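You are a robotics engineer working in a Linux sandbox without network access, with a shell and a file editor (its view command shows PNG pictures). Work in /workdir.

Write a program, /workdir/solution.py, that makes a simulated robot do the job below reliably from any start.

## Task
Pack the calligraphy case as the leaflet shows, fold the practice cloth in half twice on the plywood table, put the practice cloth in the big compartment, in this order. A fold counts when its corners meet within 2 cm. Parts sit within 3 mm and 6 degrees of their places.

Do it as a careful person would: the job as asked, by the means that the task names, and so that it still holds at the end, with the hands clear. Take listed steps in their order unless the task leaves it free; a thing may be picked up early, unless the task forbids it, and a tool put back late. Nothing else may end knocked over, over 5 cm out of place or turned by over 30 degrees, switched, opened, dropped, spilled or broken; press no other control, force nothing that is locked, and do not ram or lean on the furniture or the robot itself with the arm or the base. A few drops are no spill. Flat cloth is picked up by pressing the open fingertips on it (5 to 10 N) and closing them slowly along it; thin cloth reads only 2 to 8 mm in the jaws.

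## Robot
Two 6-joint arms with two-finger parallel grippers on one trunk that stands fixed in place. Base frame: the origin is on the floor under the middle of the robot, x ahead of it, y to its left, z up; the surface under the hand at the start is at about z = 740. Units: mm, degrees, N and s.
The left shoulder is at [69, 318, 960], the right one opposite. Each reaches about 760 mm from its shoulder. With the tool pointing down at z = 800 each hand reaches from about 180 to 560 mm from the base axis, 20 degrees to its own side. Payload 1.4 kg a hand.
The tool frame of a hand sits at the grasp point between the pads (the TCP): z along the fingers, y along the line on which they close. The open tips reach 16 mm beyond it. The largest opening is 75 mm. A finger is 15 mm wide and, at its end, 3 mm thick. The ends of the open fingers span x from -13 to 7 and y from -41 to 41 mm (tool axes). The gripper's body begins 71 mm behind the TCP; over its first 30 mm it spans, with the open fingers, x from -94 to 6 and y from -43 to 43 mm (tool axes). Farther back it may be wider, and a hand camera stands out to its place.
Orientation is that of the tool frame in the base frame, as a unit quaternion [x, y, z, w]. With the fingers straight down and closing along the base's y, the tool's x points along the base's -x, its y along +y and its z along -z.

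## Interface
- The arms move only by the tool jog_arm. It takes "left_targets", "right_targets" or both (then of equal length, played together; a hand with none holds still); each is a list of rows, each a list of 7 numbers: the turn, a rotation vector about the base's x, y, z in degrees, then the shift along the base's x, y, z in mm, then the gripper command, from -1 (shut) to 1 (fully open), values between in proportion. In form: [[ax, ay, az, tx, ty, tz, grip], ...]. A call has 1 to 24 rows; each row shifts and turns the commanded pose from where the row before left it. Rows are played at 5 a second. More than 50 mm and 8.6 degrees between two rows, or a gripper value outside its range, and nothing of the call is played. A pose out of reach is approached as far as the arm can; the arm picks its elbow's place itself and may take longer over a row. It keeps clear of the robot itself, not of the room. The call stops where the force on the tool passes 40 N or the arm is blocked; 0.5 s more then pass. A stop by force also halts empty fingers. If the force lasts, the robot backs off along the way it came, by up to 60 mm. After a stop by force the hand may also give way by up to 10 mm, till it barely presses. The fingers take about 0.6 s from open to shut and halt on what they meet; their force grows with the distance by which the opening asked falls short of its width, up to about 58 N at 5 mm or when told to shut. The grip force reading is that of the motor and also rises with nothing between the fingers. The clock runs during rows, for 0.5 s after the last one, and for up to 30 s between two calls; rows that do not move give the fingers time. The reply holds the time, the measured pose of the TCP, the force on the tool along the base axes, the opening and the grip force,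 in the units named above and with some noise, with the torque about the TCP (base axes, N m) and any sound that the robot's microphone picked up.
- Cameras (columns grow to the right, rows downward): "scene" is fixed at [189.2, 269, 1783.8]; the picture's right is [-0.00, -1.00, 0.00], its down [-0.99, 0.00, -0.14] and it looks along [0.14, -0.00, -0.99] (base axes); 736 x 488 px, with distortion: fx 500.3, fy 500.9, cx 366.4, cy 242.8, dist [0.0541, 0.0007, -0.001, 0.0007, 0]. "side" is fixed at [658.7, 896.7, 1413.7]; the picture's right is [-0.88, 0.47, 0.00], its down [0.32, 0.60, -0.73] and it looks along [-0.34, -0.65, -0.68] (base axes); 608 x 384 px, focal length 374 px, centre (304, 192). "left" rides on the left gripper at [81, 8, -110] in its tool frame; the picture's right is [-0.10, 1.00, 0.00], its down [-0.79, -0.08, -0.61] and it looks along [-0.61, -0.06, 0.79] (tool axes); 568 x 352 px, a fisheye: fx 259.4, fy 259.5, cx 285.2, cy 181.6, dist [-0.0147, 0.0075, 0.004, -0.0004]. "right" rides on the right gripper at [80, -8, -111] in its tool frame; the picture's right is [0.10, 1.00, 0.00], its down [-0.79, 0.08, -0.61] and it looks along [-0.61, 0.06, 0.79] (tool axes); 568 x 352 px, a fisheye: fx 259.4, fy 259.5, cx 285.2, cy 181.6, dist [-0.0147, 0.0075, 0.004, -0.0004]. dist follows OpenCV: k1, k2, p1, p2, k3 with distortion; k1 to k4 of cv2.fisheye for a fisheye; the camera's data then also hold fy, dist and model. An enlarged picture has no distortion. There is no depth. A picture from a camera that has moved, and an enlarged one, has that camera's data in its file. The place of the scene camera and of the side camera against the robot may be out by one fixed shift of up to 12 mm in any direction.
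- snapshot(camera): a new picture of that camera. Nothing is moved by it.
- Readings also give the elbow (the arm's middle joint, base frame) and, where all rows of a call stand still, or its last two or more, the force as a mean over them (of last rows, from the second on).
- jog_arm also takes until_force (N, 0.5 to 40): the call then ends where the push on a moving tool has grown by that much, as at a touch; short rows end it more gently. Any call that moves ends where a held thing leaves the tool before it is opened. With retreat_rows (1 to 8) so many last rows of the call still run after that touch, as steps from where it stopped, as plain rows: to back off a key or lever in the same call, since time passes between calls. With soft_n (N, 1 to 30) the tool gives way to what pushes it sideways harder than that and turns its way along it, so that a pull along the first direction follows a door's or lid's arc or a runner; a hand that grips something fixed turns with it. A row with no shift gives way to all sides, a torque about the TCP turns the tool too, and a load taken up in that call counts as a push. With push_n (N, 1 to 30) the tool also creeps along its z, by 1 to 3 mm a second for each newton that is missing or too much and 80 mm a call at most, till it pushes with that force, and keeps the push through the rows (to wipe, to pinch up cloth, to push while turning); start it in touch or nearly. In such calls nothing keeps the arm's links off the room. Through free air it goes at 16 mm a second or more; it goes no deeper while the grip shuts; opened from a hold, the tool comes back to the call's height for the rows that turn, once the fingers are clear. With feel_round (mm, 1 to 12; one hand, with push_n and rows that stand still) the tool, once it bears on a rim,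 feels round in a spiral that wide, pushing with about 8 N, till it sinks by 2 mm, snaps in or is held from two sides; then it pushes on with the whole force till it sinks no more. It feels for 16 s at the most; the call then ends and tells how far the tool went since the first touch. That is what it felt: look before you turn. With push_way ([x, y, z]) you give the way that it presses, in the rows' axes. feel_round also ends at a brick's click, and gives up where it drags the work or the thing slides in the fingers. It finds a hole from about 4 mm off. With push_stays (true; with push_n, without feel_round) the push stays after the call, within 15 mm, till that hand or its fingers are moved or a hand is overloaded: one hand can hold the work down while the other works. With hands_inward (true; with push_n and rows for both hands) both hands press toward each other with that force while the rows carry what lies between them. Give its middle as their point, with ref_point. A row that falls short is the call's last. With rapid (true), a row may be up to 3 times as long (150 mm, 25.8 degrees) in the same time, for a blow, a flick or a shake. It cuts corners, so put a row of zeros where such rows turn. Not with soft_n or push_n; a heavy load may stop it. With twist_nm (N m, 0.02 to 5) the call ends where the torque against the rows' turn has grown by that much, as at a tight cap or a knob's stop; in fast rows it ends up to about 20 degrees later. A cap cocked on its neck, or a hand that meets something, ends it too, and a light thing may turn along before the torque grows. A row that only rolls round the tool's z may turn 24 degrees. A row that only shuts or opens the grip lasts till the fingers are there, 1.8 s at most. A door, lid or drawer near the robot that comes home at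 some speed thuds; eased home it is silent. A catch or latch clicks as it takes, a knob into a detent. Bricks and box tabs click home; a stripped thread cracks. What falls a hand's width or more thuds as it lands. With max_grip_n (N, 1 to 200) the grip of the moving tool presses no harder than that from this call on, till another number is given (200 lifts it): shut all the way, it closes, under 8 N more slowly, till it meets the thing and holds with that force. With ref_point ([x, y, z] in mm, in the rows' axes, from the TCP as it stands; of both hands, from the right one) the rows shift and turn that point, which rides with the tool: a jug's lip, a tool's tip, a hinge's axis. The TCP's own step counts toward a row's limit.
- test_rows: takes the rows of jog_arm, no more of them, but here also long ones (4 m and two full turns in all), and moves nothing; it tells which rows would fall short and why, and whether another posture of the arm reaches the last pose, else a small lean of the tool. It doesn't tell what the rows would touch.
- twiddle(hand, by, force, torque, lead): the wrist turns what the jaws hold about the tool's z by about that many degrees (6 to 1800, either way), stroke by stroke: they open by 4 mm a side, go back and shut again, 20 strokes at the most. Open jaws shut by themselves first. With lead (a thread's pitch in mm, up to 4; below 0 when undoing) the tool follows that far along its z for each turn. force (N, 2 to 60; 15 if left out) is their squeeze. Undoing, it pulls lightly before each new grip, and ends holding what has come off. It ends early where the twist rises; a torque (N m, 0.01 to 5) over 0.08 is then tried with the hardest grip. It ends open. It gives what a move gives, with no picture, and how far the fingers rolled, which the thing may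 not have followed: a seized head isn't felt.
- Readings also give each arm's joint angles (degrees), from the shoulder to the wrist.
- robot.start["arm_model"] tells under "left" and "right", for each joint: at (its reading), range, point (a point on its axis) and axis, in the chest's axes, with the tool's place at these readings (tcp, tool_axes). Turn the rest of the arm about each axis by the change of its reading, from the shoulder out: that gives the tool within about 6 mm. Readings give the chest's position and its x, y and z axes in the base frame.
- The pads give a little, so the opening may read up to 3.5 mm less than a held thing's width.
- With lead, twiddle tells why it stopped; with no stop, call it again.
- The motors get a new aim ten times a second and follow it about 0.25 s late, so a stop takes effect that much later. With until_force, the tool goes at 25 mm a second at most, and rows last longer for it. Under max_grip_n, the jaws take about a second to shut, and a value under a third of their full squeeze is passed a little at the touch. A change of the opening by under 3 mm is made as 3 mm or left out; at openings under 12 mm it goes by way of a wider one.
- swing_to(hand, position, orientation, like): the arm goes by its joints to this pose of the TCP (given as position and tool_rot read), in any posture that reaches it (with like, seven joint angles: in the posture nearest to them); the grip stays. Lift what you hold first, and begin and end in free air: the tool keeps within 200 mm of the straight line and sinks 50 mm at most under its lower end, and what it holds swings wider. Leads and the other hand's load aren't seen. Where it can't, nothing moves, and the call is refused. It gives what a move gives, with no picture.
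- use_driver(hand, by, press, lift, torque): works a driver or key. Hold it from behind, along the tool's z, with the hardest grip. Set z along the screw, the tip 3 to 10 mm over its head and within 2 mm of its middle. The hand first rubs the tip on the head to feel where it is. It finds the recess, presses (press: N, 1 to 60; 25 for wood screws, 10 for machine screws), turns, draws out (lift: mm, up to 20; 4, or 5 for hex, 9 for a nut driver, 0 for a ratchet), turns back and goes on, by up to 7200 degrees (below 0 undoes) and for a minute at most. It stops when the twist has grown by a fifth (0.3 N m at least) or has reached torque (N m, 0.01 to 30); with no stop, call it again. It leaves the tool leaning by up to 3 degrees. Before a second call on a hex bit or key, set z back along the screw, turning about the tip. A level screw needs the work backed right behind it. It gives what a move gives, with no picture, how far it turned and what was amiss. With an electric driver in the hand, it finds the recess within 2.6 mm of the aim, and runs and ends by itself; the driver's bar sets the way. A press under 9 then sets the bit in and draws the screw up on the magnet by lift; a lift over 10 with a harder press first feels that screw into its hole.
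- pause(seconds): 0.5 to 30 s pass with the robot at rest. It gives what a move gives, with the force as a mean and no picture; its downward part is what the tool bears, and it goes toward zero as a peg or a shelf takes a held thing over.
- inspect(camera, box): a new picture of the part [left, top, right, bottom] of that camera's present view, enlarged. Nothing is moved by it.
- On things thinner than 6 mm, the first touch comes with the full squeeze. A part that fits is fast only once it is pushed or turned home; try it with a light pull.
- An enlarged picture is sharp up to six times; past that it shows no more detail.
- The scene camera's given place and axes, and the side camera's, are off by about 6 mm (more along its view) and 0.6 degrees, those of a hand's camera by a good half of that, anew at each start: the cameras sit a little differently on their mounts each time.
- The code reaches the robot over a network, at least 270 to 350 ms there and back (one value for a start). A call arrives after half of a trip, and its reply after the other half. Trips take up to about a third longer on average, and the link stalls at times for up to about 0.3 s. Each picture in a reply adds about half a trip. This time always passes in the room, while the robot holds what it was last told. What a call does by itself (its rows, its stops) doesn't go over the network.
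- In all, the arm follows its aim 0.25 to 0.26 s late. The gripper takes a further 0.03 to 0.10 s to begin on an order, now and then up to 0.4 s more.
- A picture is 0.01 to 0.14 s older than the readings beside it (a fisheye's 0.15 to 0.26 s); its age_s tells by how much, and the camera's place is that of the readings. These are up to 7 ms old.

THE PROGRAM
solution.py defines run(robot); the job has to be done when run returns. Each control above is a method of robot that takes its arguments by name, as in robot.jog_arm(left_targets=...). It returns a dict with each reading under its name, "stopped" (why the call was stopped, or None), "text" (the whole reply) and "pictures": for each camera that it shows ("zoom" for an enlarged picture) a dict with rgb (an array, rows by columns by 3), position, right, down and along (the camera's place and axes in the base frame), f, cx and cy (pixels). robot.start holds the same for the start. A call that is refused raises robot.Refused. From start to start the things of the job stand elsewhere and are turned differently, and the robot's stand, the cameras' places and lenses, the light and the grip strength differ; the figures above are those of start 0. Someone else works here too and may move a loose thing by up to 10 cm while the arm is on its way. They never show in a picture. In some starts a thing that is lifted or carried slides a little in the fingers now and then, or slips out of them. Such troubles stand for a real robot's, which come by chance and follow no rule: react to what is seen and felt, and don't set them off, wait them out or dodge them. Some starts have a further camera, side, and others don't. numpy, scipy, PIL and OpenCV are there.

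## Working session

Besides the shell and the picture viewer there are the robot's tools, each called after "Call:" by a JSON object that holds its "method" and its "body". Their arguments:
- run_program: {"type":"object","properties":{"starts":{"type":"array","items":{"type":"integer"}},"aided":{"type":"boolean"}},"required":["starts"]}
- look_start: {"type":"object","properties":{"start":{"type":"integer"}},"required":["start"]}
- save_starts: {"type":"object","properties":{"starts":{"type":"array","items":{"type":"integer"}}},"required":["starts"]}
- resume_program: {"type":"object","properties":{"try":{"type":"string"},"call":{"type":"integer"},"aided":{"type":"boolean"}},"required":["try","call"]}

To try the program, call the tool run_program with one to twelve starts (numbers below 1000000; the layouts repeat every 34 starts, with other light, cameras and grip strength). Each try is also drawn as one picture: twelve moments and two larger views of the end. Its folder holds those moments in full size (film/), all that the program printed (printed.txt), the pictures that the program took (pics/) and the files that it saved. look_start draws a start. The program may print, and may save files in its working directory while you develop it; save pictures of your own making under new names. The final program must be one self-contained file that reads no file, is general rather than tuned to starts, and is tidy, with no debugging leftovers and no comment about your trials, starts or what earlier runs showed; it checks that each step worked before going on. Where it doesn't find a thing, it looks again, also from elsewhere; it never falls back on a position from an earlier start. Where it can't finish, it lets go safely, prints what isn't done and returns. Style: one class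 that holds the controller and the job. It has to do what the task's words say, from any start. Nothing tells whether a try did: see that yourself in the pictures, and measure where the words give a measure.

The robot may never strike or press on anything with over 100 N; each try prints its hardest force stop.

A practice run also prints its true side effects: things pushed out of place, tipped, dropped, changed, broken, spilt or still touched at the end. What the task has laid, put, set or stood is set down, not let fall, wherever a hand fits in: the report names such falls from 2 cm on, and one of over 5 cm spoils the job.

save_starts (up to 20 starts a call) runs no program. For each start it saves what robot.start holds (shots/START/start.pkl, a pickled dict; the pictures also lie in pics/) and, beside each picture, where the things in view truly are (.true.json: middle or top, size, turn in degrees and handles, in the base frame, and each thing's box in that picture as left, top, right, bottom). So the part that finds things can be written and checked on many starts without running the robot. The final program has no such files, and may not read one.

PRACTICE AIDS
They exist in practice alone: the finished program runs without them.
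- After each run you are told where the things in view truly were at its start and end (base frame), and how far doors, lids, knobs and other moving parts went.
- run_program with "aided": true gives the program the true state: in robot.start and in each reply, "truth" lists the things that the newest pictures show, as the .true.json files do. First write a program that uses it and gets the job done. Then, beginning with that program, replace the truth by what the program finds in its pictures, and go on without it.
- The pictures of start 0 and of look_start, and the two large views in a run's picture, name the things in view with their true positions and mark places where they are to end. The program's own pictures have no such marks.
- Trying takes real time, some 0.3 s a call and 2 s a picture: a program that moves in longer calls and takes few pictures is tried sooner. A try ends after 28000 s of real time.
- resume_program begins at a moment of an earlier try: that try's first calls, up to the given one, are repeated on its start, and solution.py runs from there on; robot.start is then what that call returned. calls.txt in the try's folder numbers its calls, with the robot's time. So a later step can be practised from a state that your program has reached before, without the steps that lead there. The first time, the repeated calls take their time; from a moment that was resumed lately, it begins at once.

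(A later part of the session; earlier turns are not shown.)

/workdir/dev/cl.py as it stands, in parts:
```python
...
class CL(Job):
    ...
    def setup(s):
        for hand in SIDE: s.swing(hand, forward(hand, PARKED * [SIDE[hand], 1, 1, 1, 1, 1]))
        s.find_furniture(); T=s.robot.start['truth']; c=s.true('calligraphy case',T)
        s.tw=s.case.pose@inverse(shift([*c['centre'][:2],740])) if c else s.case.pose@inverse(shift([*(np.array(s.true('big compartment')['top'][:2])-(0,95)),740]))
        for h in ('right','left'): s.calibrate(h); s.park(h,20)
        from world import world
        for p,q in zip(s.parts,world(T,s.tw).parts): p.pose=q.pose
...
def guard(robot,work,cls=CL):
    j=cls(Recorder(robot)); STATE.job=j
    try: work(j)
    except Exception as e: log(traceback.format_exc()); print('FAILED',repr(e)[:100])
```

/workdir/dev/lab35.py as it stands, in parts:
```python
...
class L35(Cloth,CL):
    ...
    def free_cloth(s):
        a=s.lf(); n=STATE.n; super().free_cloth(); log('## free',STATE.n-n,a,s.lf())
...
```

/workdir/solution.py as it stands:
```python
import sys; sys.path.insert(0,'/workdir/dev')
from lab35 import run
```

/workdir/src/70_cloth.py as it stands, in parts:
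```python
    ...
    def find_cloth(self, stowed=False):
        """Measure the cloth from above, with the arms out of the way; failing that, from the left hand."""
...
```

```bash
cd /workdir; head -30 src/10_geometry.py; cat dev/lab35.py; cat dev/t156.py; grep -n "def free_cloth" -A70 src/70_cloth.py
```

```text
"""Pack the calligraphy case, fold the practice cloth twice and lay it in the big compartment.

The scene camera defines the world, with the table top at z = TABLE. Each arm is calibrated
against that world from what its own camera sees, and stays so through a Kalman filter. Things are
measured by fitting the edges of their solid models to the pictures. The left hand brings each part
to the big compartment, where the right hand takes it over and seats it. Both hands fold the cloth.

Units are mm, degrees and N. Poses are 4 x 4 matrices; most helpers also take stacks of them.
"""
from functools import partial
from types import SimpleNamespace as Record

import cv2
import numpy as np
from scipy.ndimage import gaussian_filter1d
from scipy.spatial import ConvexHull
from scipy.spatial.transform import Rotation

cv2.setNumThreads(1)

X, Y, Z = 0, 1, 2
TABLE = 740.0
UP = np.array([0.0, 0.0, 1.0])


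# ---------------------------------------------------------------------------------------- geometry

def norm(v):
    return np.linalg.norm(v, axis=-1)

from lab31 import *
class L35(Cloth,CL):
    tries=0
    def pinch(s,*a):
        s.tries+=1
        if s.tries>4: raise RuntimeError('pinch')
        return super().pinch(*a)
    def lf(s):
        t=s.true('calligraphy leaflet'); return c_(t['centre'])+str(t['yaw']) if t else '?'
    def free_cloth(s):
        a=s.lf(); n=STATE.n; super().free_cloth(); log('## free',STATE.n-n,a,s.lf())
    def fold(s): super().fold(); log('## leaflet',s.lf())
def run(robot): guard(robot,work,L35)
import sys; sys.path.insert(0,'/workdir/dev')
from trace_ import *
import glob
for d in ('runs/060_start358','runs/060_start373'):
    g=glob.glob(d+'/ck_*_packed.pkl')[0]; r=Replay(d); j=Job(r); restore(j,g); n=int(g.split('ck_')[1].split('_')[0])
    reps=[c for c in r.c if not isinstance(c[2],str)]; v=[c for c in reps[n:] if c[0]=='inspect'][0]; p=unpack(v[2])['pictures']['zoom']
    v=make_view(p,j.overhead,inverse(camera_pose(r.start['pictures']['scene']))@camera_pose(p),j.whites['scene'])
    j.cloth=cloth_shape(cloth_outline(v,j.table,[j.leaflet,*j.bodies()],7))
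    j.travel=lambda h,T,g=None:print('travel',h,origin(T),T[:3,2],T[:3,1]); j.move=lambda p,*a,**k:print('move',{h:origin(np.array(x)).round().tolist() for h,x in p.items()},[np.array(x)[:,:3,2].round(2).tolist() for x in p.values()]); j.find_cloth=lambda:None
    j.free_cloth()
117:    def free_cloth(self):
118-        """Where the leaflet stands on the cloth, pin that with one finger and nudge it off with the other."""
119-        for _ in range(2):
120-            hem = np.linspace((1, -1), (1, 1), 60) * (self.cloth.size / 2 - (0, 25))
121-            hem = apply(inverse(self.leaflet.pose) @ self.cloth.frame, np.c_[hem, np.zeros(60)])
122-            depth, place, _ = max(hem[np.abs(hem[:, Y]) < 212], key=tuple, default=np.zeros(3))
123-            if depth < 6:
124-                return
125-            gaps = np.linspace(6, min(30 + 1.3 * depth, 75), 12)
126-            pin = self.leaflet.pose @ shift((-18, np.clip(place, -180, 180), 1)) @ turn(Y, -15)
127-            field, ways = height_field(self.bodies()), []
128-            for hand, spin in product(SIDE, (90, -90)):
129-                options = self.postures(hand, pin @ shift((gaps[-1] / 2 + 3, 0, 0)), spin, field, (), gaps[-1])
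130-                ways += [(cost, hand, T) for cost, T in zip(options.costs, options.poses)]
131-            if not ways:
132-                return
133-            _, hand, end = min(ways, key=lambda way: way[0])
134-            start, *spreading = shift(np.outer((gaps - gaps[-1]) / 2, pin[:3, X])) @ end
135-            self.travel(hand, self.raised(hand, start, 50), gaps[0])
136-            self.move({hand: lift([20, 8]) @ start}, 8, learn=True)
137-            self.move({hand: start}, 3, press=5)
138-            self.move({hand: spreading}, grips={hand: gaps / 37.5 - 1}, press=5)
139-            self.move({hand: [self.raised(hand, end, height) for height in (15, 60)]}, 10)
140-            self.find_cloth()
141-
142-    def apart(self, poses, height):
143-        """The hands' poses that much higher, and as much farther from each other."""
144-        away = unit((origin(poses['left'] - poses['right'])) * (1, 1, 0))
145-        return {hand: self.raised(hand, shift(SIDE[hand] * height / 2 * away) @ T, height)
146-                for hand, T in poses.items()}
147-
148-    def rise(self, height, pace=6):
149-        self.move({hand: lift(height) @ self.tool(hand) for hand in SIDE}, pace)
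150-
151-    def pressing(self, hand, count):
152-        """Commands, one a row, that bring a hand at rest to press down with its fingertips."""
153-        arm = self.arms[hand]
154-        lever, lead = levers(hand, arm.q, 16 * UP), backward(hand, arm.command) - arm.q
155-        wanted = (np.where(lever > 0, *LEADS) * np.minimum(np.abs(lever) / 60, 1)
156-                  - np.degrees(PRESS * lever / 1000 / STIFFNESS))
157-        rows = np.arange(count)
158-        leads = lead + np.outer(np.minimum((rows + 1) / 3, 1), wanted - lead)
159-        return lift(0.3 * (rows % 2)) @ forward(hand, arm.q + leads)
160-
161-    def rub(self, gap):
162-        """Bring the fingers of both hands slowly to a gap while their tips press down."""
163-        gaps = {hand: arm.gap for hand, arm in self.arms.items()}
164-        done = np.r_[0, 0, 0, np.linspace(0, 1, 2 + int(max(abs(now - gap) for now in gaps.values()) / 6))]
165-        self.send({hand: self.pressing(hand, len(done)) for hand in SIDE},
166-                  {hand: np.clip((now + (gap - now) * done) / 37.5 - 1, -1, 1) for hand, now in gaps.items()})
167-
168-    def set_gaps(self, gap, rows):
169-        """Open or shut both hands over so many rows, with the arms at rest."""
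170-        for _ in range(3):
171-            if self.send({hand: np.repeat(arm.command[None], rows + 1, 0) for hand, arm in self.arms.items()},
172-                         {hand: np.interp(np.arange(rows + 1), (-1, rows - 1), (arm.grip, gap / 37.5 - 1))
173-                          for hand, arm in self.arms.items()}):
174-                return
175-
176-    def print_under(self, hand, crease, lines, gathers=(0,)):
177-        """How the cloth's middle lies to a hand's fingertips, with the step that would lead there."""
178-        view, tool = self.hand_view(hand), self.tool(hand)
179-        tip = apply(tool, 16 * UP) - 5.6 * abs(tool[2, 0]) * UP
180-        frame = shift(tip - origin(crease)) @ crease @ turn(Z, 90 + 90 * SIDE[hand])
181-        found = print_offset(view, frame, lines, gathers)
182-        edge = edge_distance(view, frame)
183-        found.miss = np.array([found.offset, 0 if edge is None else MARGIN - edge])
184-        found.step = shift(frame[:3, :2] @ found.miss)
185-        return found
186-
187-    def straddle(self, crease, poses):
```

```bash
cd /workdir; sed -i 's/^from functools import partial$/from functools import partial\nfrom itertools import product/' src/10_geometry.py; python dev/build.py; python dev/t156.py; cat dev/lab31.py; sed -n 60,117p src/70_cloth.py
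```

```text
travel left [495.22  91.28 808.01] [ 0.25  0.08 -0.97] [0.92 0.3  0.26]
move {'left': [[495.0, 91.0, 778.0], [495.0, 91.0, 766.0]]} [[[0.25, 0.08, -0.97], [0.25, 0.08, -0.97]]]
from cl import *
after(M,'edge_distance',lambda r,*a:STATE.meas.append(f'e{r}'))
_st=M.still_there
def st(view,cloth):
    r=_st(view,cloth); o=''.join('.' if _st(view,Record(frame=shift(d)@cloth.frame,points=cloth.points+d)) else 'M' for d in np.array([(35,0,0),(-35,0,0),(0,35,0),(0,-35,0)]))
    log('S' if r else '## MOVED',o); return r
M.still_there=st
class Cloth:
    """mixin: traces the cloth work"""
    def truec(s):
        t=[x for x in (STATE.truth or []) if x['name']=='practice cloth']; return np.array(t[0]['own_corners']) if t else None
    def d(s,sign=1):
        C=s.truec(); return '' if C is None else c_(sign*(C[[0,2,1]]-C[3])[:,:2])+f's{norm(C[:,None]-C).max():.0f}'
    def keep(s,tag,view=None): cv2.imwrite(f'x{s.shots:02d}_{tag}.png',(view or STATE.scene).picture['rgb'][:,:,::-1]); s.shots+=1
    def scene_view(s,*a):
        v=super().scene_view(*a); STATE.scene=v; return v
    def pinch(s,*a):
        ok=super().pinch(*a); m=[x.split('(')[0] for x in said().split()]
        log('## P',len(m)//4-1,*m[-4::2],ok); return ok
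    def smooth(s): super().smooth(); log('## smooth')
    def find_cloth(s,*a,**k):
        super().find_cloth(*a,**k); s.keep('cloth'); log('## C',c_(s.cloth.size),c_(origin(s.cloth.frame)[:2]),'%.0f'%skew(s.cloth),s.d(-1 if getattr(s,'turned',0) else 1) if s.cloth.size.max()<230 else '')
    def turn_round(s,*a): r=super().turn_round(*a); s.turned=1; return r
    def scoop(s,plan): r=super().scoop(plan); log('## sc',r,s.arms['right'].gap,s.d(-1)); return r
    def let_go(s,hand):
        super().let_go(hand); C=s.truec()
        if hand=='right' and not getattr(s,'turned',0) and C is not None: log('## f1',c_(C[0,:2]-C[3,:2]),c_(C[1,:2]-C[2,:2]))
class L31(Cloth,CL):
    def move(s,paths,pace=30.0,grips=None,**k):
        shut=grips and np.size(grips.get('right',0))==10
        if shut: s.shot('open',cam='right'); log('## o',s.d(-1))
        r=super().move(paths,pace,grips,**k)
        if shut: s.shot('shut',cam='right')
        return r
def work(j): j.setup(); j.fold(); checkpoint(j,'stow'); j.stow()
def run(robot): guard(robot,work,L31)
    def lies_free(self, spine, field):
        """Whether the once folded cloth would lie on bare table with its spine there."""
        points = apply(spine, np.c_[(*grid(np.linspace(-10, 185, 16), np.linspace(-150, 150, 20)), np.full(320, 3.0))])
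        return headroom(field, points).min() > 0 and self.on_table(points)

    def plan_folds(self):
        """Choose the place for the folds, and the hands' ways through both of them."""
        hold, field, case, options = middle_line(self.cloth), self.keep_out(), self.case.pose, []
        for x, y in zip(*grid(np.arange(250, 440, 20), (345, 365, 375, 385))):
            spine = shift((x, case[Y, 3] + y, TABLE + 1))
            if self.lies_free(spine @ shift((-15, 0, 0)), field):
                frames = np.array([*hoisting(hold, laying(spine)[0]), *laying(spine)])
                flip = self.solo('left', turning_over(spine), field, [90], [(0, 0)])
                hems = apply(laying(spine)[0], [(0, -140, 0), (0, 140, 0)]) + (35, 0, -165)
                cost = (2 * flip.cost + ((x + 70 - case[X, 3]) / 40) ** 2 + (385 - y) / 20 + 30 * (y < 360)
                        + np.maximum(0, -headroom(field, hems)).max() / 2)
                options.append(Record(cost=cost + self.duet(frames[[0, -8, -1]], field).cost,
                                      spine=spine, frames=frames))
        for option in sorted(options, key=lambda option: option.cost):
            plan = self.duet(option.frames, field)
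            if np.isfinite(plan.cost + option.cost):
                plan.flip = self.solo('left', turning_over(option.spine), field, [90], plan.angles['left']).path
                return plan
        raise RuntimeError('the arms cannot both reach the cloth')

    def plan_tow(self, crease, deeper=0):
        """The right hand's way with the folded cloth. It takes that as flatly as the case allows."""
        field = self.keep_out()
        for roll in (60, 56, 52, 46):
            plan = self.solo('right', towing(crease, self.case.pose, SCOOP_DEPTH + deeper, roll), field)
            plan.cost += 60 - roll
            if np.isfinite(plan.cost):
                break
        return plan

    # --------------------------------------------------------------------------- handling the cloth

    def find_cloth(self, stowed=False):
        """Measure the cloth from above, with the arms out of the way; failing that, from the left hand."""
        trace = partial(cloth_outline, table=self.table, grain=21 if stowed else 7,
                        blanked=[self.leaflet, *self.bodies(self.case if stowed else None)])
        self.park('left')
        self.park('right', 50)
        whole = self.scene_view()
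        self.leaflet.pose = find_leaflet(whole, self.case)
        points = trace(whole)
        if points is not None:
            close = trace(self.scene_view(origin(cloth_shape(points).frame), 700))
            points = points if close is None else close
        for y in (95, 360) if stowed else (360, 200):
            if points is None:
                self.travel('left', self.gaze('left', apply(self.case.pose, (-60, y, 0)), 230, tilt=-5), 75)
                points = trace(self.look('left'))
        if points is None:
            raise RuntimeError('the cloth was not found')
        self.cloth = cloth_shape(points)

    def free_cloth(self):Traceback (most recent call last):
  File "/workdir/dev/t156.py", line 10, in <module>
    j.free_cloth()
    ~~~~~~~~~~~~^^
  File "/workdir/dev/main.py", line 2440, in free_cloth
    self.move({hand: start}, 3, press=5)
    ~~~~~~~~~^^^^^^^^^^^^^^^^^^^^^^^^^^^
  File "/workdir/dev/t156.py", line 9, in <lambda>
    j.travel=lambda h,T,g=None:print('travel',h,origin(T),T[:3,2],T[:3,1]); j.move=lambda p,*a,**k:print('move',{h:origin(np.array(x)).round().tolist() for h,x in p.items()},[np.array(x)[:,:3,2].round(2).tolist() for x in p.values()]); j.find_cloth=lambda:None
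                                                                                                                                                                               ~~~~~~~~~~~^^^^^^^^
IndexError: too many indices for array: array is 2-dimensional, but 3 were indexed
```

```bash
cd /workdir; sed -i "s/np.array(x)\[:,:3,2\]/np.array(x).reshape(-1,4,4)[-1,:3,2]/" dev/t156.py; python dev/t156.py 2>&1 | cut -c1-250; sed -n 1,200p src/40_control.py
```

```text
travel left [495.22  91.28 808.01] [ 0.25  0.08 -0.97] [0.92 0.3  0.26]
move {'left': [[495.0, 91.0, 778.0], [495.0, 91.0, 766.0]]} [[0.25, 0.08, -0.97]]
move {'left': [495.0, 91.0, 758.0]} [[0.25, 0.08, -0.97]]
move {'left': [[498.0, 92.0, 759.0], [501.0, 93.0, 760.0], [504.0, 94.0, 760.0], [506.0, 95.0, 761.0], [509.0, 96.0, 762.0], [512.0, 97.0, 763.0], [515.0, 98.0, 764.0], [518.0, 99.0, 764.0], [521.0, 100.0, 765.0], [523.0, 100.0, 766.0], [526.0, 101.0
move {'left': [[526.0, 101.0, 782.0], [526.0, 101.0, 827.0]]} [[0.25, 0.08, -0.97]]
travel left [495.22  91.28 808.01] [ 0.25  0.08 -0.97] [0.92 0.3  0.26]
move {'left': [[495.0, 91.0, 778.0], [495.0, 91.0, 766.0]]} [[0.25, 0.08, -0.97]]
move {'left': [495.0, 91.0, 758.0]} [[0.25, 0.08, -0.97]]
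move {'left': [[498.0, 92.0, 759.0], [501.0, 93.0, 760.0], [504.0, 94.0, 760.0], [506.0, 95.0, 761.0], [509.0, 96.0, 762.0], [512.0, 97.0, 763.0], [515.0, 98.0, 764.0], [518.0, 99.0, 764.0], [521.0, 100.0, 765.0], [523.0, 100.0, 766.0], [526.0, 101.0
move {'left': [[526.0, 101.0, 782.0], [526.0, 101.0, 827.0]]} [[0.25, 0.08, -0.97]]
travel left [548.68 169.84 808.01] [ 0.24  0.09 -0.97] [0.91 0.33 0.26]
move {'left': [[549.0, 170.0, 778.0], [549.0, 170.0, 766.0]]} [[0.24, 0.09, -0.97]]
move {'left': [549.0, 170.0, 758.0]} [[0.24, 0.09, -0.97]]
move {'left': [[552.0, 171.0, 759.0], [554.0, 172.0, 760.0], [557.0, 173.0, 760.0], [560.0, 174.0, 761.0], [563.0, 175.0, 762.0], [566.0, 176.0, 763.0], [569.0, 177.0, 764.0], [571.0, 178.0, 765.0], [574.0, 179.0, 765.0], [577.0, 180.0, 766.0], [580.
move {'left': [[580.0, 181.0, 782.0], [580.0, 181.0, 827.0]]} [[0.24, 0.09, -0.97]]
travel left [548.68 169.84 808.01] [ 0.24  0.09 -0.97] [0.91 0.33 0.26]
move {'left': [[549.0, 170.0, 778.0], [549.0, 170.0, 766.0]]} [[0.24, 0.09, -0.97]]
move {'left': [549.0, 170.0, 758.0]} [[0.24, 0.09, -0.97]]
move {'left': [[552.0, 171.0, 759.0], [554.0, 172.0, 760.0], [557.0, 173.0, 760.0], [560.0, 174.0, 761.0], [563.0, 175.0, 762.0], [566.0, 176.0, 763.0], [569.0, 177.0, 764.0], [571.0, 178.0, 765.0], [574.0, 179.0, 765.0], [577.0, 180.0, 766.0], [580.
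move {'left': [[580.0, 181.0, 782.0], [580.0, 181.0, 827.0]]} [[0.24, 0.09, -0.97]]
class Job:
    """The controller of the robot and the job that it does."""

    def __init__(self, robot):
        self.robot = robot
        self.random = np.random.default_rng(0)
        self.arms = {hand: self.new_arm(hand) for hand in SIDE}
        self.overhead = Record(pose=camera_pose(robot.start['pictures']['scene']))
        self.whites = {}
        self.case, self.board, self.rails, self.leaflet = (
            Record(shape=shape, pose=None) for shape in (CASE, BOARD, RAILS, LEAFLET))
        self.trunk = Record(shape=TRUNK, pose=np.eye(4))
        self.table = self.cloth = None
        self.parts = make_parts()

    # ---------------------------------------------------------------------------------------- arms

    def new_arm(self, hand):
        start = self.robot.start
        pose = self.read_pose(start, hand)
        mount = inverse(pose) @ camera_pose(start['pictures'][hand])
        return Record(command=pose, q=backward(hand, pose), slack=np.zeros(6), grip=1.0,
                      gap=start[hand + '_finger_gap'], errors=ERROR_MEAN.copy(),
                      doubt=np.diag(ERROR_SPREAD ** 2), leads=LEADS.copy(), given_mount=mount,
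                      mount=mount, held=None, hold=None, astray=False)

    @staticmethod
    def read_pose(reply, hand):
        T = shift(reply[hand + '_position'])
        T[:3, :3] = Rotation.from_quat(reply[hand + '_tool_rot']).as_matrix()
        return T

    def links(self, hand, errors=None):
        """The true angles of an arm's links."""
        arm = self.arms[hand]
        errors = arm.errors if errors is None else errors
        return arm.q + joint_errors(hand, arm.q, errors) + errors[LASH] * arm.slack

    def tool(self, hand):
        return true_pose(hand, self.links(hand), self.arms[hand].errors)

    def readings_for(self, hand, links):
        errors = self.arms[hand].errors
        return links - joint_errors(hand, links - joint_errors(hand, links, errors), errors)

    def reach_margin(self, hand, T):
        """Degrees left to the nearest joint limit at these tool poses; negative out of reach."""
        errors = self.arms[hand].errors
        q = true_links(hand, T, errors) - errors[OFFSET]
        return np.nan_to_num(np.minimum(q - JOINT_LOW, JOINT_HIGH - q).min(-1), nan=-90.0)

    def note(self, reply):
        """Take over the readings of a reply. The local calibration fades with the way gone."""
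        for hand, arm in self.arms.items():
            q = backward(hand, self.read_pose(reply, hand))
            gone = q - arm.q
            arm.q, arm.gap = q, reply[hand + '_finger_gap']
            kept = np.ones(36)
            kept[LOCAL] = np.exp(-norm(gone) / 50 - min(norm(gone), 1) / 12)
            arm.errors = arm.errors * kept
            arm.doubt = arm.doubt * np.outer(kept, kept) + np.diag((1 - kept ** 2) * ERROR_SPREAD ** 2)
        return reply

    def swing(self, hand, T):
        """Go through free air to a pose as it is read; this also fixes the commanded pose."""
        arm = self.arms[hand]
        before = arm.q
        try:
            self.note(self.robot.swing_to(hand=hand, position=origin(T).tolist(),
                                          orientation=Rotation.from_matrix(T[:3, :3]).as_quat().tolist()))
            arm.command, arm.astray = T, False
            arm.slack = np.clip(arm.slack + (arm.q - before) / 0.25, -1, 1)
        except self.robot.Refused:
            q = backward(hand, T)
            self.move({hand: true_pose(hand, q + joint_errors(hand, q, arm.errors), arm.errors)})
            arm.astray = True

    @staticmethod
    def rows(start, poses, grip):
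        before = np.concatenate([start[None], poses[:-1]])
        return np.c_[untwist(poses @ inverse(before))[:, :3], origin(poses) - origin(before),
                     np.broadcast_to(grip, len(poses))]

    def send(self, commands, grips=None, **options):
        """Play commanded poses, a row each, for one hand or both. False if they fell short.

        A stop makes the measured poses the commanded ones, for both arms.
        """
        rows = {hand: self.rows(self.arms[hand].command, poses, (grips or {}).get(hand, self.arms[hand].grip))
                for hand, poses in commands.items()}
        count = len(next(iter(commands.values())))
        for part in np.array_split(np.arange(count), -(-count // 24)):
            reply = self.note(self.robot.jog_arm(
                **{hand + '_targets': rows[hand][part].tolist() for hand in rows}, **options))
            short = 'out of reach' in reply['text']
            for hand, arm in self.arms.items():
                if hand in rows:
                    arm.command, arm.grip = commands[hand][part[-1]], float(rows[hand][part[-1], 6])
                    arm.astray |= short or 'push_n' in options
                if reply['stopped'] or short and hand in rows:
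                    arm.command = forward(hand, arm.q)
            if reply['stopped'] or short:
                return False
        return True

    def allowed(self, hand, *poses):
        """Whether the robot would let the tool go to these poses; it keeps well clear of its own body."""
        arm = self.arms[hand]
        aims = self.readings_for(hand, true_links(hand, shift((-5, 0, 0)) @ poses[::-1], arm.errors))
        if np.isnan(aims).any():
            return True
        poses = forward(hand, np.vstack([np.linspace(backward(hand, arm.command), aims[0], 7)[1:], aims[1:]]))
        reply = self.robot.test_rows(**{hand + '_targets': self.rows(arm.command, poses, arm.grip).tolist()})
        return "robot's body" not in reply['text']

    def move(self, paths, pace=30.0, grips=None, learn=False, press=0.0):
        """Take one hand or both through true tool poses, by at most pace mm a row.

        Each joint's command leads it by its friction and by what the load makes it sag, so that it
        arrives where it should. Slow moves through free air can teach the leads.
        """
        ways, counts = {}, 1
        for hand, path in paths.items():
            way = true_links(hand, np.reshape(path, (-1, 4, 4)), self.arms[hand].errors)
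            if self.reach_margin(hand, np.reshape(path, (-1, 4, 4))).min() < -2.5:
                raise RuntimeError(f'a pose is out of the {hand} arm\'s reach')
            ways[hand] = way = np.vstack([self.links(hand), way])
            poses = forward(hand, way)
            steps = untwist(inverse(poses[:-1]) @ poses[1:])
            need = np.max([norm(steps[:, 3:]), 5 * norm(steps[:, :3]),
                           4 * np.abs(np.diff(way, axis=0)).max(1)], 0)
            counts = np.maximum(counts, np.ceil(need / pace).astype(int))
        aims = {}
        for hand, way in ways.items():
            arm = self.arms[hand]
            links = np.vstack([np.linspace(a, b, n + 1)[1:] for a, b, n in zip(way, way[1:], counts)])
            sense, offsets = np.zeros(6), []
            for leg in np.diff(way, axis=0):
                sense = np.where(np.abs(leg) > 0.04, np.sign(leg), sense)
                arm.slack = np.where(sense == 0, arm.slack, sense)
                lead = (arm.leads[0] * (1 - sense) + arm.leads[1] * (1 + sense)) / 2
                offsets.append(lead - arm.errors[LASH] * arm.slack)
            aim = self.readings_for(hand, links) + np.repeat(offsets, counts, 0)
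            if arm.held:
                torque = arm.held.mass * 9.81 * levers(hand, links, origin(arm.hold)) / 1000
                aim += np.degrees(torque / STIFFNESS)
            aim -= np.degrees(press * levers(hand, links, 16 * UP) / 1000 / STIFFNESS)
            aim = np.clip(aim, JOINT_LOW + 0.3, JOINT_HIGH - 0.3)
            aims[hand] = np.vstack([backward(hand, arm.command), aim, aim[-1]])
        before = {hand: self.arms[hand].q for hand in ways}
        done = self.send(self.within_row_limits(aims), grips)
        for hand, way in ways.items() if done and learn else ():
            arm, leg, short = self.arms[hand], way[-1] - way[-2], way[-1] - self.links(hand)
            stuck = (np.abs(arm.q - before[hand]) < 0.04) & (short * leg > 0) & (np.abs(short) > 0.08)
            more = np.where(stuck, 0.22 * np.sign(short), 0.35 * np.clip(short, -0.6, 0.6))
            arm.leads = LEADS * np.clip((arm.leads + more * [leg < -0.3, leg > 0.3]) / LEADS, 0.4, 2.2)
        return done

    @staticmethod
    def within_row_limits(aims):
        """Commanded poses along joint angles, with every step that is too long for a row halved."""
        while True:
            poses = {hand: forward(hand, q) for hand, q in aims.items()}
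            steps = np.array([untwist(inverse(T[:-1]) @ T[1:]) for T in poses.values()])
            long = np.flatnonzero(((norm(steps[..., :3]) > 8.4) | (norm(steps[..., 3:]) > 49)).any(0))
            if not len(long):
                return {hand: T[1:] for hand, T in poses.items()}
            aims = {hand: np.insert(q, long + 1, (q[long] + q[long + 1]) / 2, 0)
                    for hand, q in aims.items()}

    def set_gap(self, hand, gap, rows=1, **options):
        """Open or shut the fingers to a gap, over so many rows, with the arm at rest."""
        arm = self.arms[hand]
        grips = np.linspace(arm.grip, np.clip(gap / 37.5 - 1, -1, 1), rows + 1)[1:]
        return self.send({hand: np.repeat(arm.command[None], rows, 0)}, {hand: grips}, **options)

    def bodies(self, but=None):
        """The things whose places are known."""
        things = [self.case, self.board, self.rails, *self.parts]
        return [thing for thing in things if thing.pose is not None and thing is not but]

    def obstacles(self, but=None):
        return widened(height_field([*self.bodies(but), self.leaflet, self.trunk]), 2)

    def raised(self, hand, T, height):
        """The pose that much higher, and tilted or drawn inward where the arm needs that."""
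        bearing = turn(Z, heading(origin(T) - shoulder(hand)))
        lean, inward = grid(np.arange(-30, 61, 2), (0, 0.3, 0.6))
        poses = (shift(origin(T)) @ bearing @ shift(height * np.c_[-inward, 0 * lean, 1 + 0 * lean])
                 @ turn(Y, -lean) @ inverse(bearing) @ shift(-origin(T)) @ T)
        cost = np.abs(lean) + 60 * inward - 100 * np.minimum(self.reach_margin(hand, poses), 2.5)
        return poses[cost.argmin()]

    def route(self, hand, T):
        """The lowest and straightest way to a pose that keeps the hand and its load clear.

        A long way also clears the tallest part, wherever someone may have put that. The light
        leaflet is given a wide berth.
        """
        arm, here = self.arms[hand], self.tool(hand)
```

```bash
cd /workdir; cat > dev/lab36.py <<'E'
from lab35 import *
def work(j): j.setup(); j.find_cloth(); j.free_cloth()
def run(robot): guard(robot,work,L35)
E
printf "import sys; sys.path.insert(0,'/workdir/dev')\nfrom lab36 import run\n" > solution.py; cat dev/cl.py; sed -n 200,420p src/40_control.py
```

```text
"""cloth lab harness"""
from trace_ import *
import re
def start_number(): return int(re.search(r'start(\d+)',os.getcwd()).group(1))
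def c_(a): return str(np.round(a).astype(int).tolist()).replace(' ','')
def angles(plan,k):
    out=[]
    for h in SIDE:
        G=plan.frames[k]@plan.grips[h][k]; R=turn(Z,-heading(plan.frames[k][:3,0]))@G; z=R[:3,2]
        out+=[np.degrees(np.arcsin(-z[1]*SIDE[h])),np.degrees(np.arctan2(z[0],-z[2]))]
    return c_(out)
def about(plan): E=plan.frames[-1]; return f'c{plan.cost:.0f} end{c_(origin(E)[:2])}/{heading(E[:3,0]):.0f} sp{c_([-np.sign(plan.grips[h][0][1,0]) for h in SIDE])} {angles(plan,0)}{angles(plan,-5)}{angles(plan,-1)}'
class CL(Job):
    shots=0; tag='f1'; E=np.eye(4)
    def setup(s):
        for hand in SIDE: s.swing(hand, forward(hand, PARKED * [SIDE[hand], 1, 1, 1, 1, 1]))
        s.find_furniture(); T=s.robot.start['truth']; c=s.true('calligraphy case',T)
        s.tw=s.case.pose@inverse(shift([*c['centre'][:2],740])) if c else s.case.pose@inverse(shift([*(np.array(s.true('big compartment')['top'][:2])-(0,95)),740]))
        for h in ('right','left'): s.calibrate(h); s.park(h,20)
        from world import world
        for p,q in zip(s.parts,world(T,s.tw).parts): p.pose=q.pose
    def true(s,name,t=None):
        x=[x for x in (t or STATE.truth) if x['name']==name]; return x[0] if x else None
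    def corners(s):
        s.robot.snapshot(camera='scene'); return apply(s.tw,s.true('practice cloth')['own_corners'])
    def diff(s,C=None):
        C=s.corners() if C is None else C
        Q=apply(inverse(shift(origin(s.E))@turn(Z,heading(s.E[:3,0]))),C)[:,:2]
        return c_([Q[0]-Q[3],Q[1]-Q[2]]) if s.tag=='f1' else c_(Q[[0,2,1]]-Q[3])+f' spread {norm(C[:,None]-C).max():.0f}'
    def shot(s,tag,centre=None,width=480,cam='scene'):
        p=s.scene_view(centre,width).picture if cam=='scene' else s.robot.snapshot(camera=cam)['pictures'][cam]
        cv2.imwrite(f'x{s.shots:02d}_{tag}.png',p['rgb'][:,:,::-1]); s.shots+=1
    def shots2(s,tag):
        for h in SIDE: s.shot(s.tag+tag+'_'+h,cam=h)
    def hand_view(s,hand):
        v=Job.hand_view(s,hand); STATE.view=v; return v
    def gaps(s): return [s.arms[h].gap for h in SIDE]
def keepview(tag):
    j=STATE.job; cv2.imwrite(f'x{j.shots:02d}_{j.tag}{tag}.png',STATE.view.picture['rgb'][:,:,::-1]); j.shots+=1
def po(r,view,frame,lines,*a): STATE.meas.append(f'x{r.offset:.1f}'+(f'g{r.gather:.0f}' if a else '')+f'({r.score:.2f})'); keepview('row' if a else 'aim')
after(M,'print_offset',po); STATE.meas=[]

def said():
    m=' '.join(STATE.meas); STATE.meas=[]; return m
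def guard(robot,work,cls=CL):
    j=cls(Recorder(robot)); STATE.job=j
    try: work(j)
    except Exception as e: log(traceback.format_exc()); print('FAILED',repr(e)[:100])
        arm, here = self.arms[hand], self.tool(hand)
        field = np.maximum(self.obstacles(arm.held), TABLE + 68 * (norm(origin(T - here)[:2]) > 60))
        points = hand_points(arm.gap, 75 - arm.gap)[0]
        if arm.held:
            points = np.vstack([points, apply(arm.hold, arm.held.skin[:300])])
        leaflet = ConvexHull(apply(self.leaflet.pose, LEAFLET.points)).equations
        best = (-np.inf, None)
        for rise, inward in sorted(zip(*grid(np.arange(0, 200, 10), (0, 50, 100, 150))), key=sum):
            level = min(here[2, 3], T[2, 3]) + rise
            path = [self.raised(hand, E, level - E[2, 3]) if level > E[2, 3] else E for E in (here, T)]
            if inward:
                middle = true_pose(hand, true_links(hand, np.array(path), arm.errors).mean(0), arm.errors)
                path.insert(1, shift(inward * unit((shoulder(hand) - origin(middle)) * (1, 1, 0))) @ middle)
            if self.reach_margin(hand, np.array(path)).min() > -2:
                links = true_links(hand, np.array(path), arm.errors)
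                way = np.linspace(links[:-1], links[1:], 24).reshape(-1, 6)
                placed = apply(true_pose(hand, way, arm.errors), points)
                berth = (placed @ leaflet[:, :3].T + leaflet[:, 3]).max(-1).min()
                room = min(headroom(field, placed).min(), 17) + min(berth, 45) / 3
                if room > best[0] + 2 or room > 31:
                    best = room, path
                if room > 31:
                    break
        return [*(best[1] or []), T]

    def travel(self, hand, T, gap=None):
        """Go to a pose through free air. If the command has gone astray, fix it on arrival."""
        arm = self.arms[hand]
        grips = None if gap is None else {hand: min(gap / 37.5 - 1, 1)}
        done = self.move({hand: self.route(hand, T)}, 24 if arm.held else 36, grips)
        if done and (arm.astray or norm(origin(self.tool(hand) - T)) > 9):
            self.swing(hand, forward(hand, arm.q))
        return done

    def park(self, hand, bearing=PARKED[0]):
        """Take an arm out of the way, to its own side."""
        q = np.r_[SIDE[hand] * bearing, PARKED[1:]]
        arm = self.arms[hand]
        if np.abs(arm.q - q)[1:4].max() > 8 or SIDE[hand] * arm.q[0] < bearing - 8:
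            self.travel(hand, true_pose(hand, q, arm.errors))

    # ------------------------------------------------------------------------------------- cameras

    def scene_view(self, centre=None, width=None):
        """A picture from above: all of it, or enlarged so that it spans width mm about a point."""
        if centre is None:
            picture = self.robot.snapshot(camera='scene')['pictures']['scene']
            return make_view(picture, self.overhead, white=self.whites.get('scene'))
        lens = self.robot.start['pictures']['scene']
        size = np.array(lens['rgb'].shape[1::-1], float)
        seen = apply(inverse(self.overhead.pose), centre)
        box = size * np.clip(width * lens['f'] / seen[2] / size[0], 1 / 6, 1)
        corner = np.clip(pixels(lens, seen) - box / 2, 0, size - box)
        reply = self.robot.inspect(camera='scene', box=np.r_[corner, corner + box].astype(int).tolist())
        picture = reply['pictures']['zoom']
        given = inverse(camera_pose(lens)) @ camera_pose(picture)
        return make_view(picture, self.overhead, given, self.whites.get('scene'))

    def hand_view(self, hand):
        """A picture from a hand at rest, on a carrier that stands for the tool."""
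        arm = self.arms[hand]
        for _ in range(4):
            picture = self.robot.snapshot(camera=hand)['pictures'][hand]
            pose = camera_pose(picture) @ inverse(arm.given_mount)
            crept = norm(origin(pose) - origin(forward(hand, arm.q)))
            arm.q = backward(hand, pose)
            if crept < 1.0:
                break
        view = make_view(picture, Record(pose=self.tool(hand)), arm.mount, self.whites.get(hand),
                         [gripper_blocker(arm.gap)])
        if view.white is None:
            view.white = self.whites[hand] = white_point(view, self.case)
        return view

    def tool_doubt(self, hand):
        """How the tool's pose varies with the arm's errors, and the covariance that results."""
        arm = self.arms[hand]
        back = inverse(self.tool(hand))
        varied = [true_pose(hand, self.links(hand, e), e) for e in arm.errors + 0.01 * np.eye(36)]
        slope = untwist(back @ np.array(varied)).T / 0.01
        return slope, slope @ arm.doubt @ slope.T + np.diag([0.02] * 3 + [0.05] * 3) ** 2

    def localise(self, hand, view, landmarks, others=()):
        """Find the tool's pose from the landmarks in its picture and calibrate the arm with it."""
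        arm, tool = self.arms[hand], view.carrier
        slope, doubt = self.tool_doubt(hand)
        expected, best = tool.pose, None
        spread = np.sqrt(np.diag(doubt))
        blur = view.picture['f'] * (np.radians(spread[:3].max()) + spread[3:].max() / 250)
        span = float(np.clip(2 * blur, 4, 30))
        for attempt in range(16 if span > 10 else 4):
            scatter = self.random.multivariate_normal(np.zeros(6), doubt) * min(attempt, 2) * 0.6
            tool.pose = expected @ twist(scatter)
            if span > 10 or attempt:
                u, v = np.degrees(best_slide(view, landmarks, max(span, 10), others) / view.picture['f'])
                tool.pose = tool.pose @ view.mount @ twist([v, -u, 0, 0, 0, 0]) @ inverse(view.mount)
            reaches = [r for r in (10, 7, 5) if r < span or attempt] + [4, 3, 2]
            fit = align([view], landmarks, [unknown(tool, doubt, expected)], reaches, others, 6)
            fit.met, fit.pose = fit.share @ fit.count / max(fit.count.sum(), 1), tool.pose
            if best is None or fit.met > best.met:
                best = fit
            if best.met > 0.75:
                break
        found = best.met > 0.6 and best.count.sum() > 40
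        if found:
            gain = arm.doubt @ slope.T
            weight = best.information @ np.linalg.inv(np.eye(6) + doubt @ best.information)
            arm.errors = arm.errors + gain @ np.linalg.solve(doubt, untwist(inverse(expected) @ best.pose))
            left = arm.doubt - gain @ weight @ gain.T
            arm.doubt = (left + left.T) / 2
        tool.pose = self.tool(hand)
        return found

    def find_mount(self, hand, picture):
        """Fit the camera's place on the hand to the outline of the fingers."""
        arm = self.arms[hand]
        fingers = Record(shape=finger_outline(arm.gap), pose=np.eye(4))
        camera = Record(pose=None)
        view, best = make_view(picture, camera), (0, arm.mount)
        for depth in (0, 3, -3):
            camera.pose = arm.given_mount @ lift(depth)
            slide = best_slide(view, [fingers], 16, spacing=3) * 115 / picture['f']
            camera.pose = camera.pose @ shift([*-slide, 0])
            prior = unknown(camera, [0.3] * 3 + [3] * 3, arm.given_mount)
            fit = align([view], [fingers], [prior], [6, 4, 3, 2, 2], spacing=2)
            best = max(best, (fit.share[0], camera.pose), key=lambda pair: pair[0])
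        arm.mount = best[1]
        return best[0]

    # --------------------------------------------------------------------------- case, board, arms

    def find_furniture(self):
        """Locate the case and the board; their known sizes also set the scene camera right."""
        flat = [1e-3, 1e-3, 3, 20, 20, 1e-3]
        given = self.overhead.pose
        for _ in range(3):
            whole = self.scene_view()
            self.case.pose = find_slab(whole, 240, 366, 24, lambda rgb: tints(rgb)[..., 0])
            self.board.pose = find_slab(whole, 330, 240, BOARD_TOP, lambda rgb: tints(rgb) @ (-1, 1, 0))
            bodies = [self.case, self.board]
            unknowns = [unknown(body, flat) for body in bodies]
            unknowns.append(unknown(self.overhead, [0.5, 0.5, 0.4, 4, 4, 8], given))
            align([whole], bodies, unknowns, [4, 3, 2, 2], spacing=3)
            views = [self.scene_view(origin(body.pose), 600) for body in bodies]
            fit = align(views, bodies, unknowns, [4, 3, 2, 2], spacing=3)
            if fit.share.min() > 0.55:
                self.rails.pose = self.board.pose
                whole.white = self.whites['scene'] = white_point(whole, self.case)
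                self.leaflet.pose = find_leaflet(whole, self.case)
                self.table = find_table(whole, bodies)
                return whole
        raise RuntimeError('the case or the parts board was not found')

    def landmarks(self):
        return [self.case, self.board]

    def gaze(self, hand, target, height, swivel=0.0, tilt=10.0):
        """A tool pose at a height over the table, with the camera looking toward the target."""
        yaw = heading(target - shoulder(hand))
        for back in range(0, 400, 20):
            place = apply(turn(Z, yaw), (-back, 0, 0)) + (*target[:2], TABLE + height)
            T = hand_pose(place, yaw + swivel, tilt)
            if self.reach_margin(hand, T) > 4:
                break
        return T

    def calibrate(self, hand):
        """Show the case to an arm's camera from several poses, then the board to the left one."""
        side, case, board = SIDE[hand], self.case.pose, self.board.pose
        stops = [(apply(case, (-40, 60 * side, 0)), 190, 0, 10),
                 (apply(case, (-60, 40 + 90 * side, 0)), 140, 40 * side, 25),
                 (apply(case, (-30, 70 + 130 * side, 0)), 130, -30 * side, 0)]
        if hand == 'left':
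            stops += [(apply(board, (-30, -60, 0)), 190, 0, 10), (apply(board, (0, 0, 0)), 160, 40, 25)]
        found = 0
        for number, stop in enumerate(stops):
            self.swing(hand, self.gaze(hand, *stop))
            self.note(self.robot.pause(seconds=1.0))
            view = self.hand_view(hand)
            if not number:
                self.find_mount(hand, view.picture)
                view.mount = self.arms[hand].mount
            found += self.localise(hand, view, self.landmarks(), self.bodies())
        if found < 2:
            raise RuntimeError(f'the {hand} camera does not recognise the case')
```

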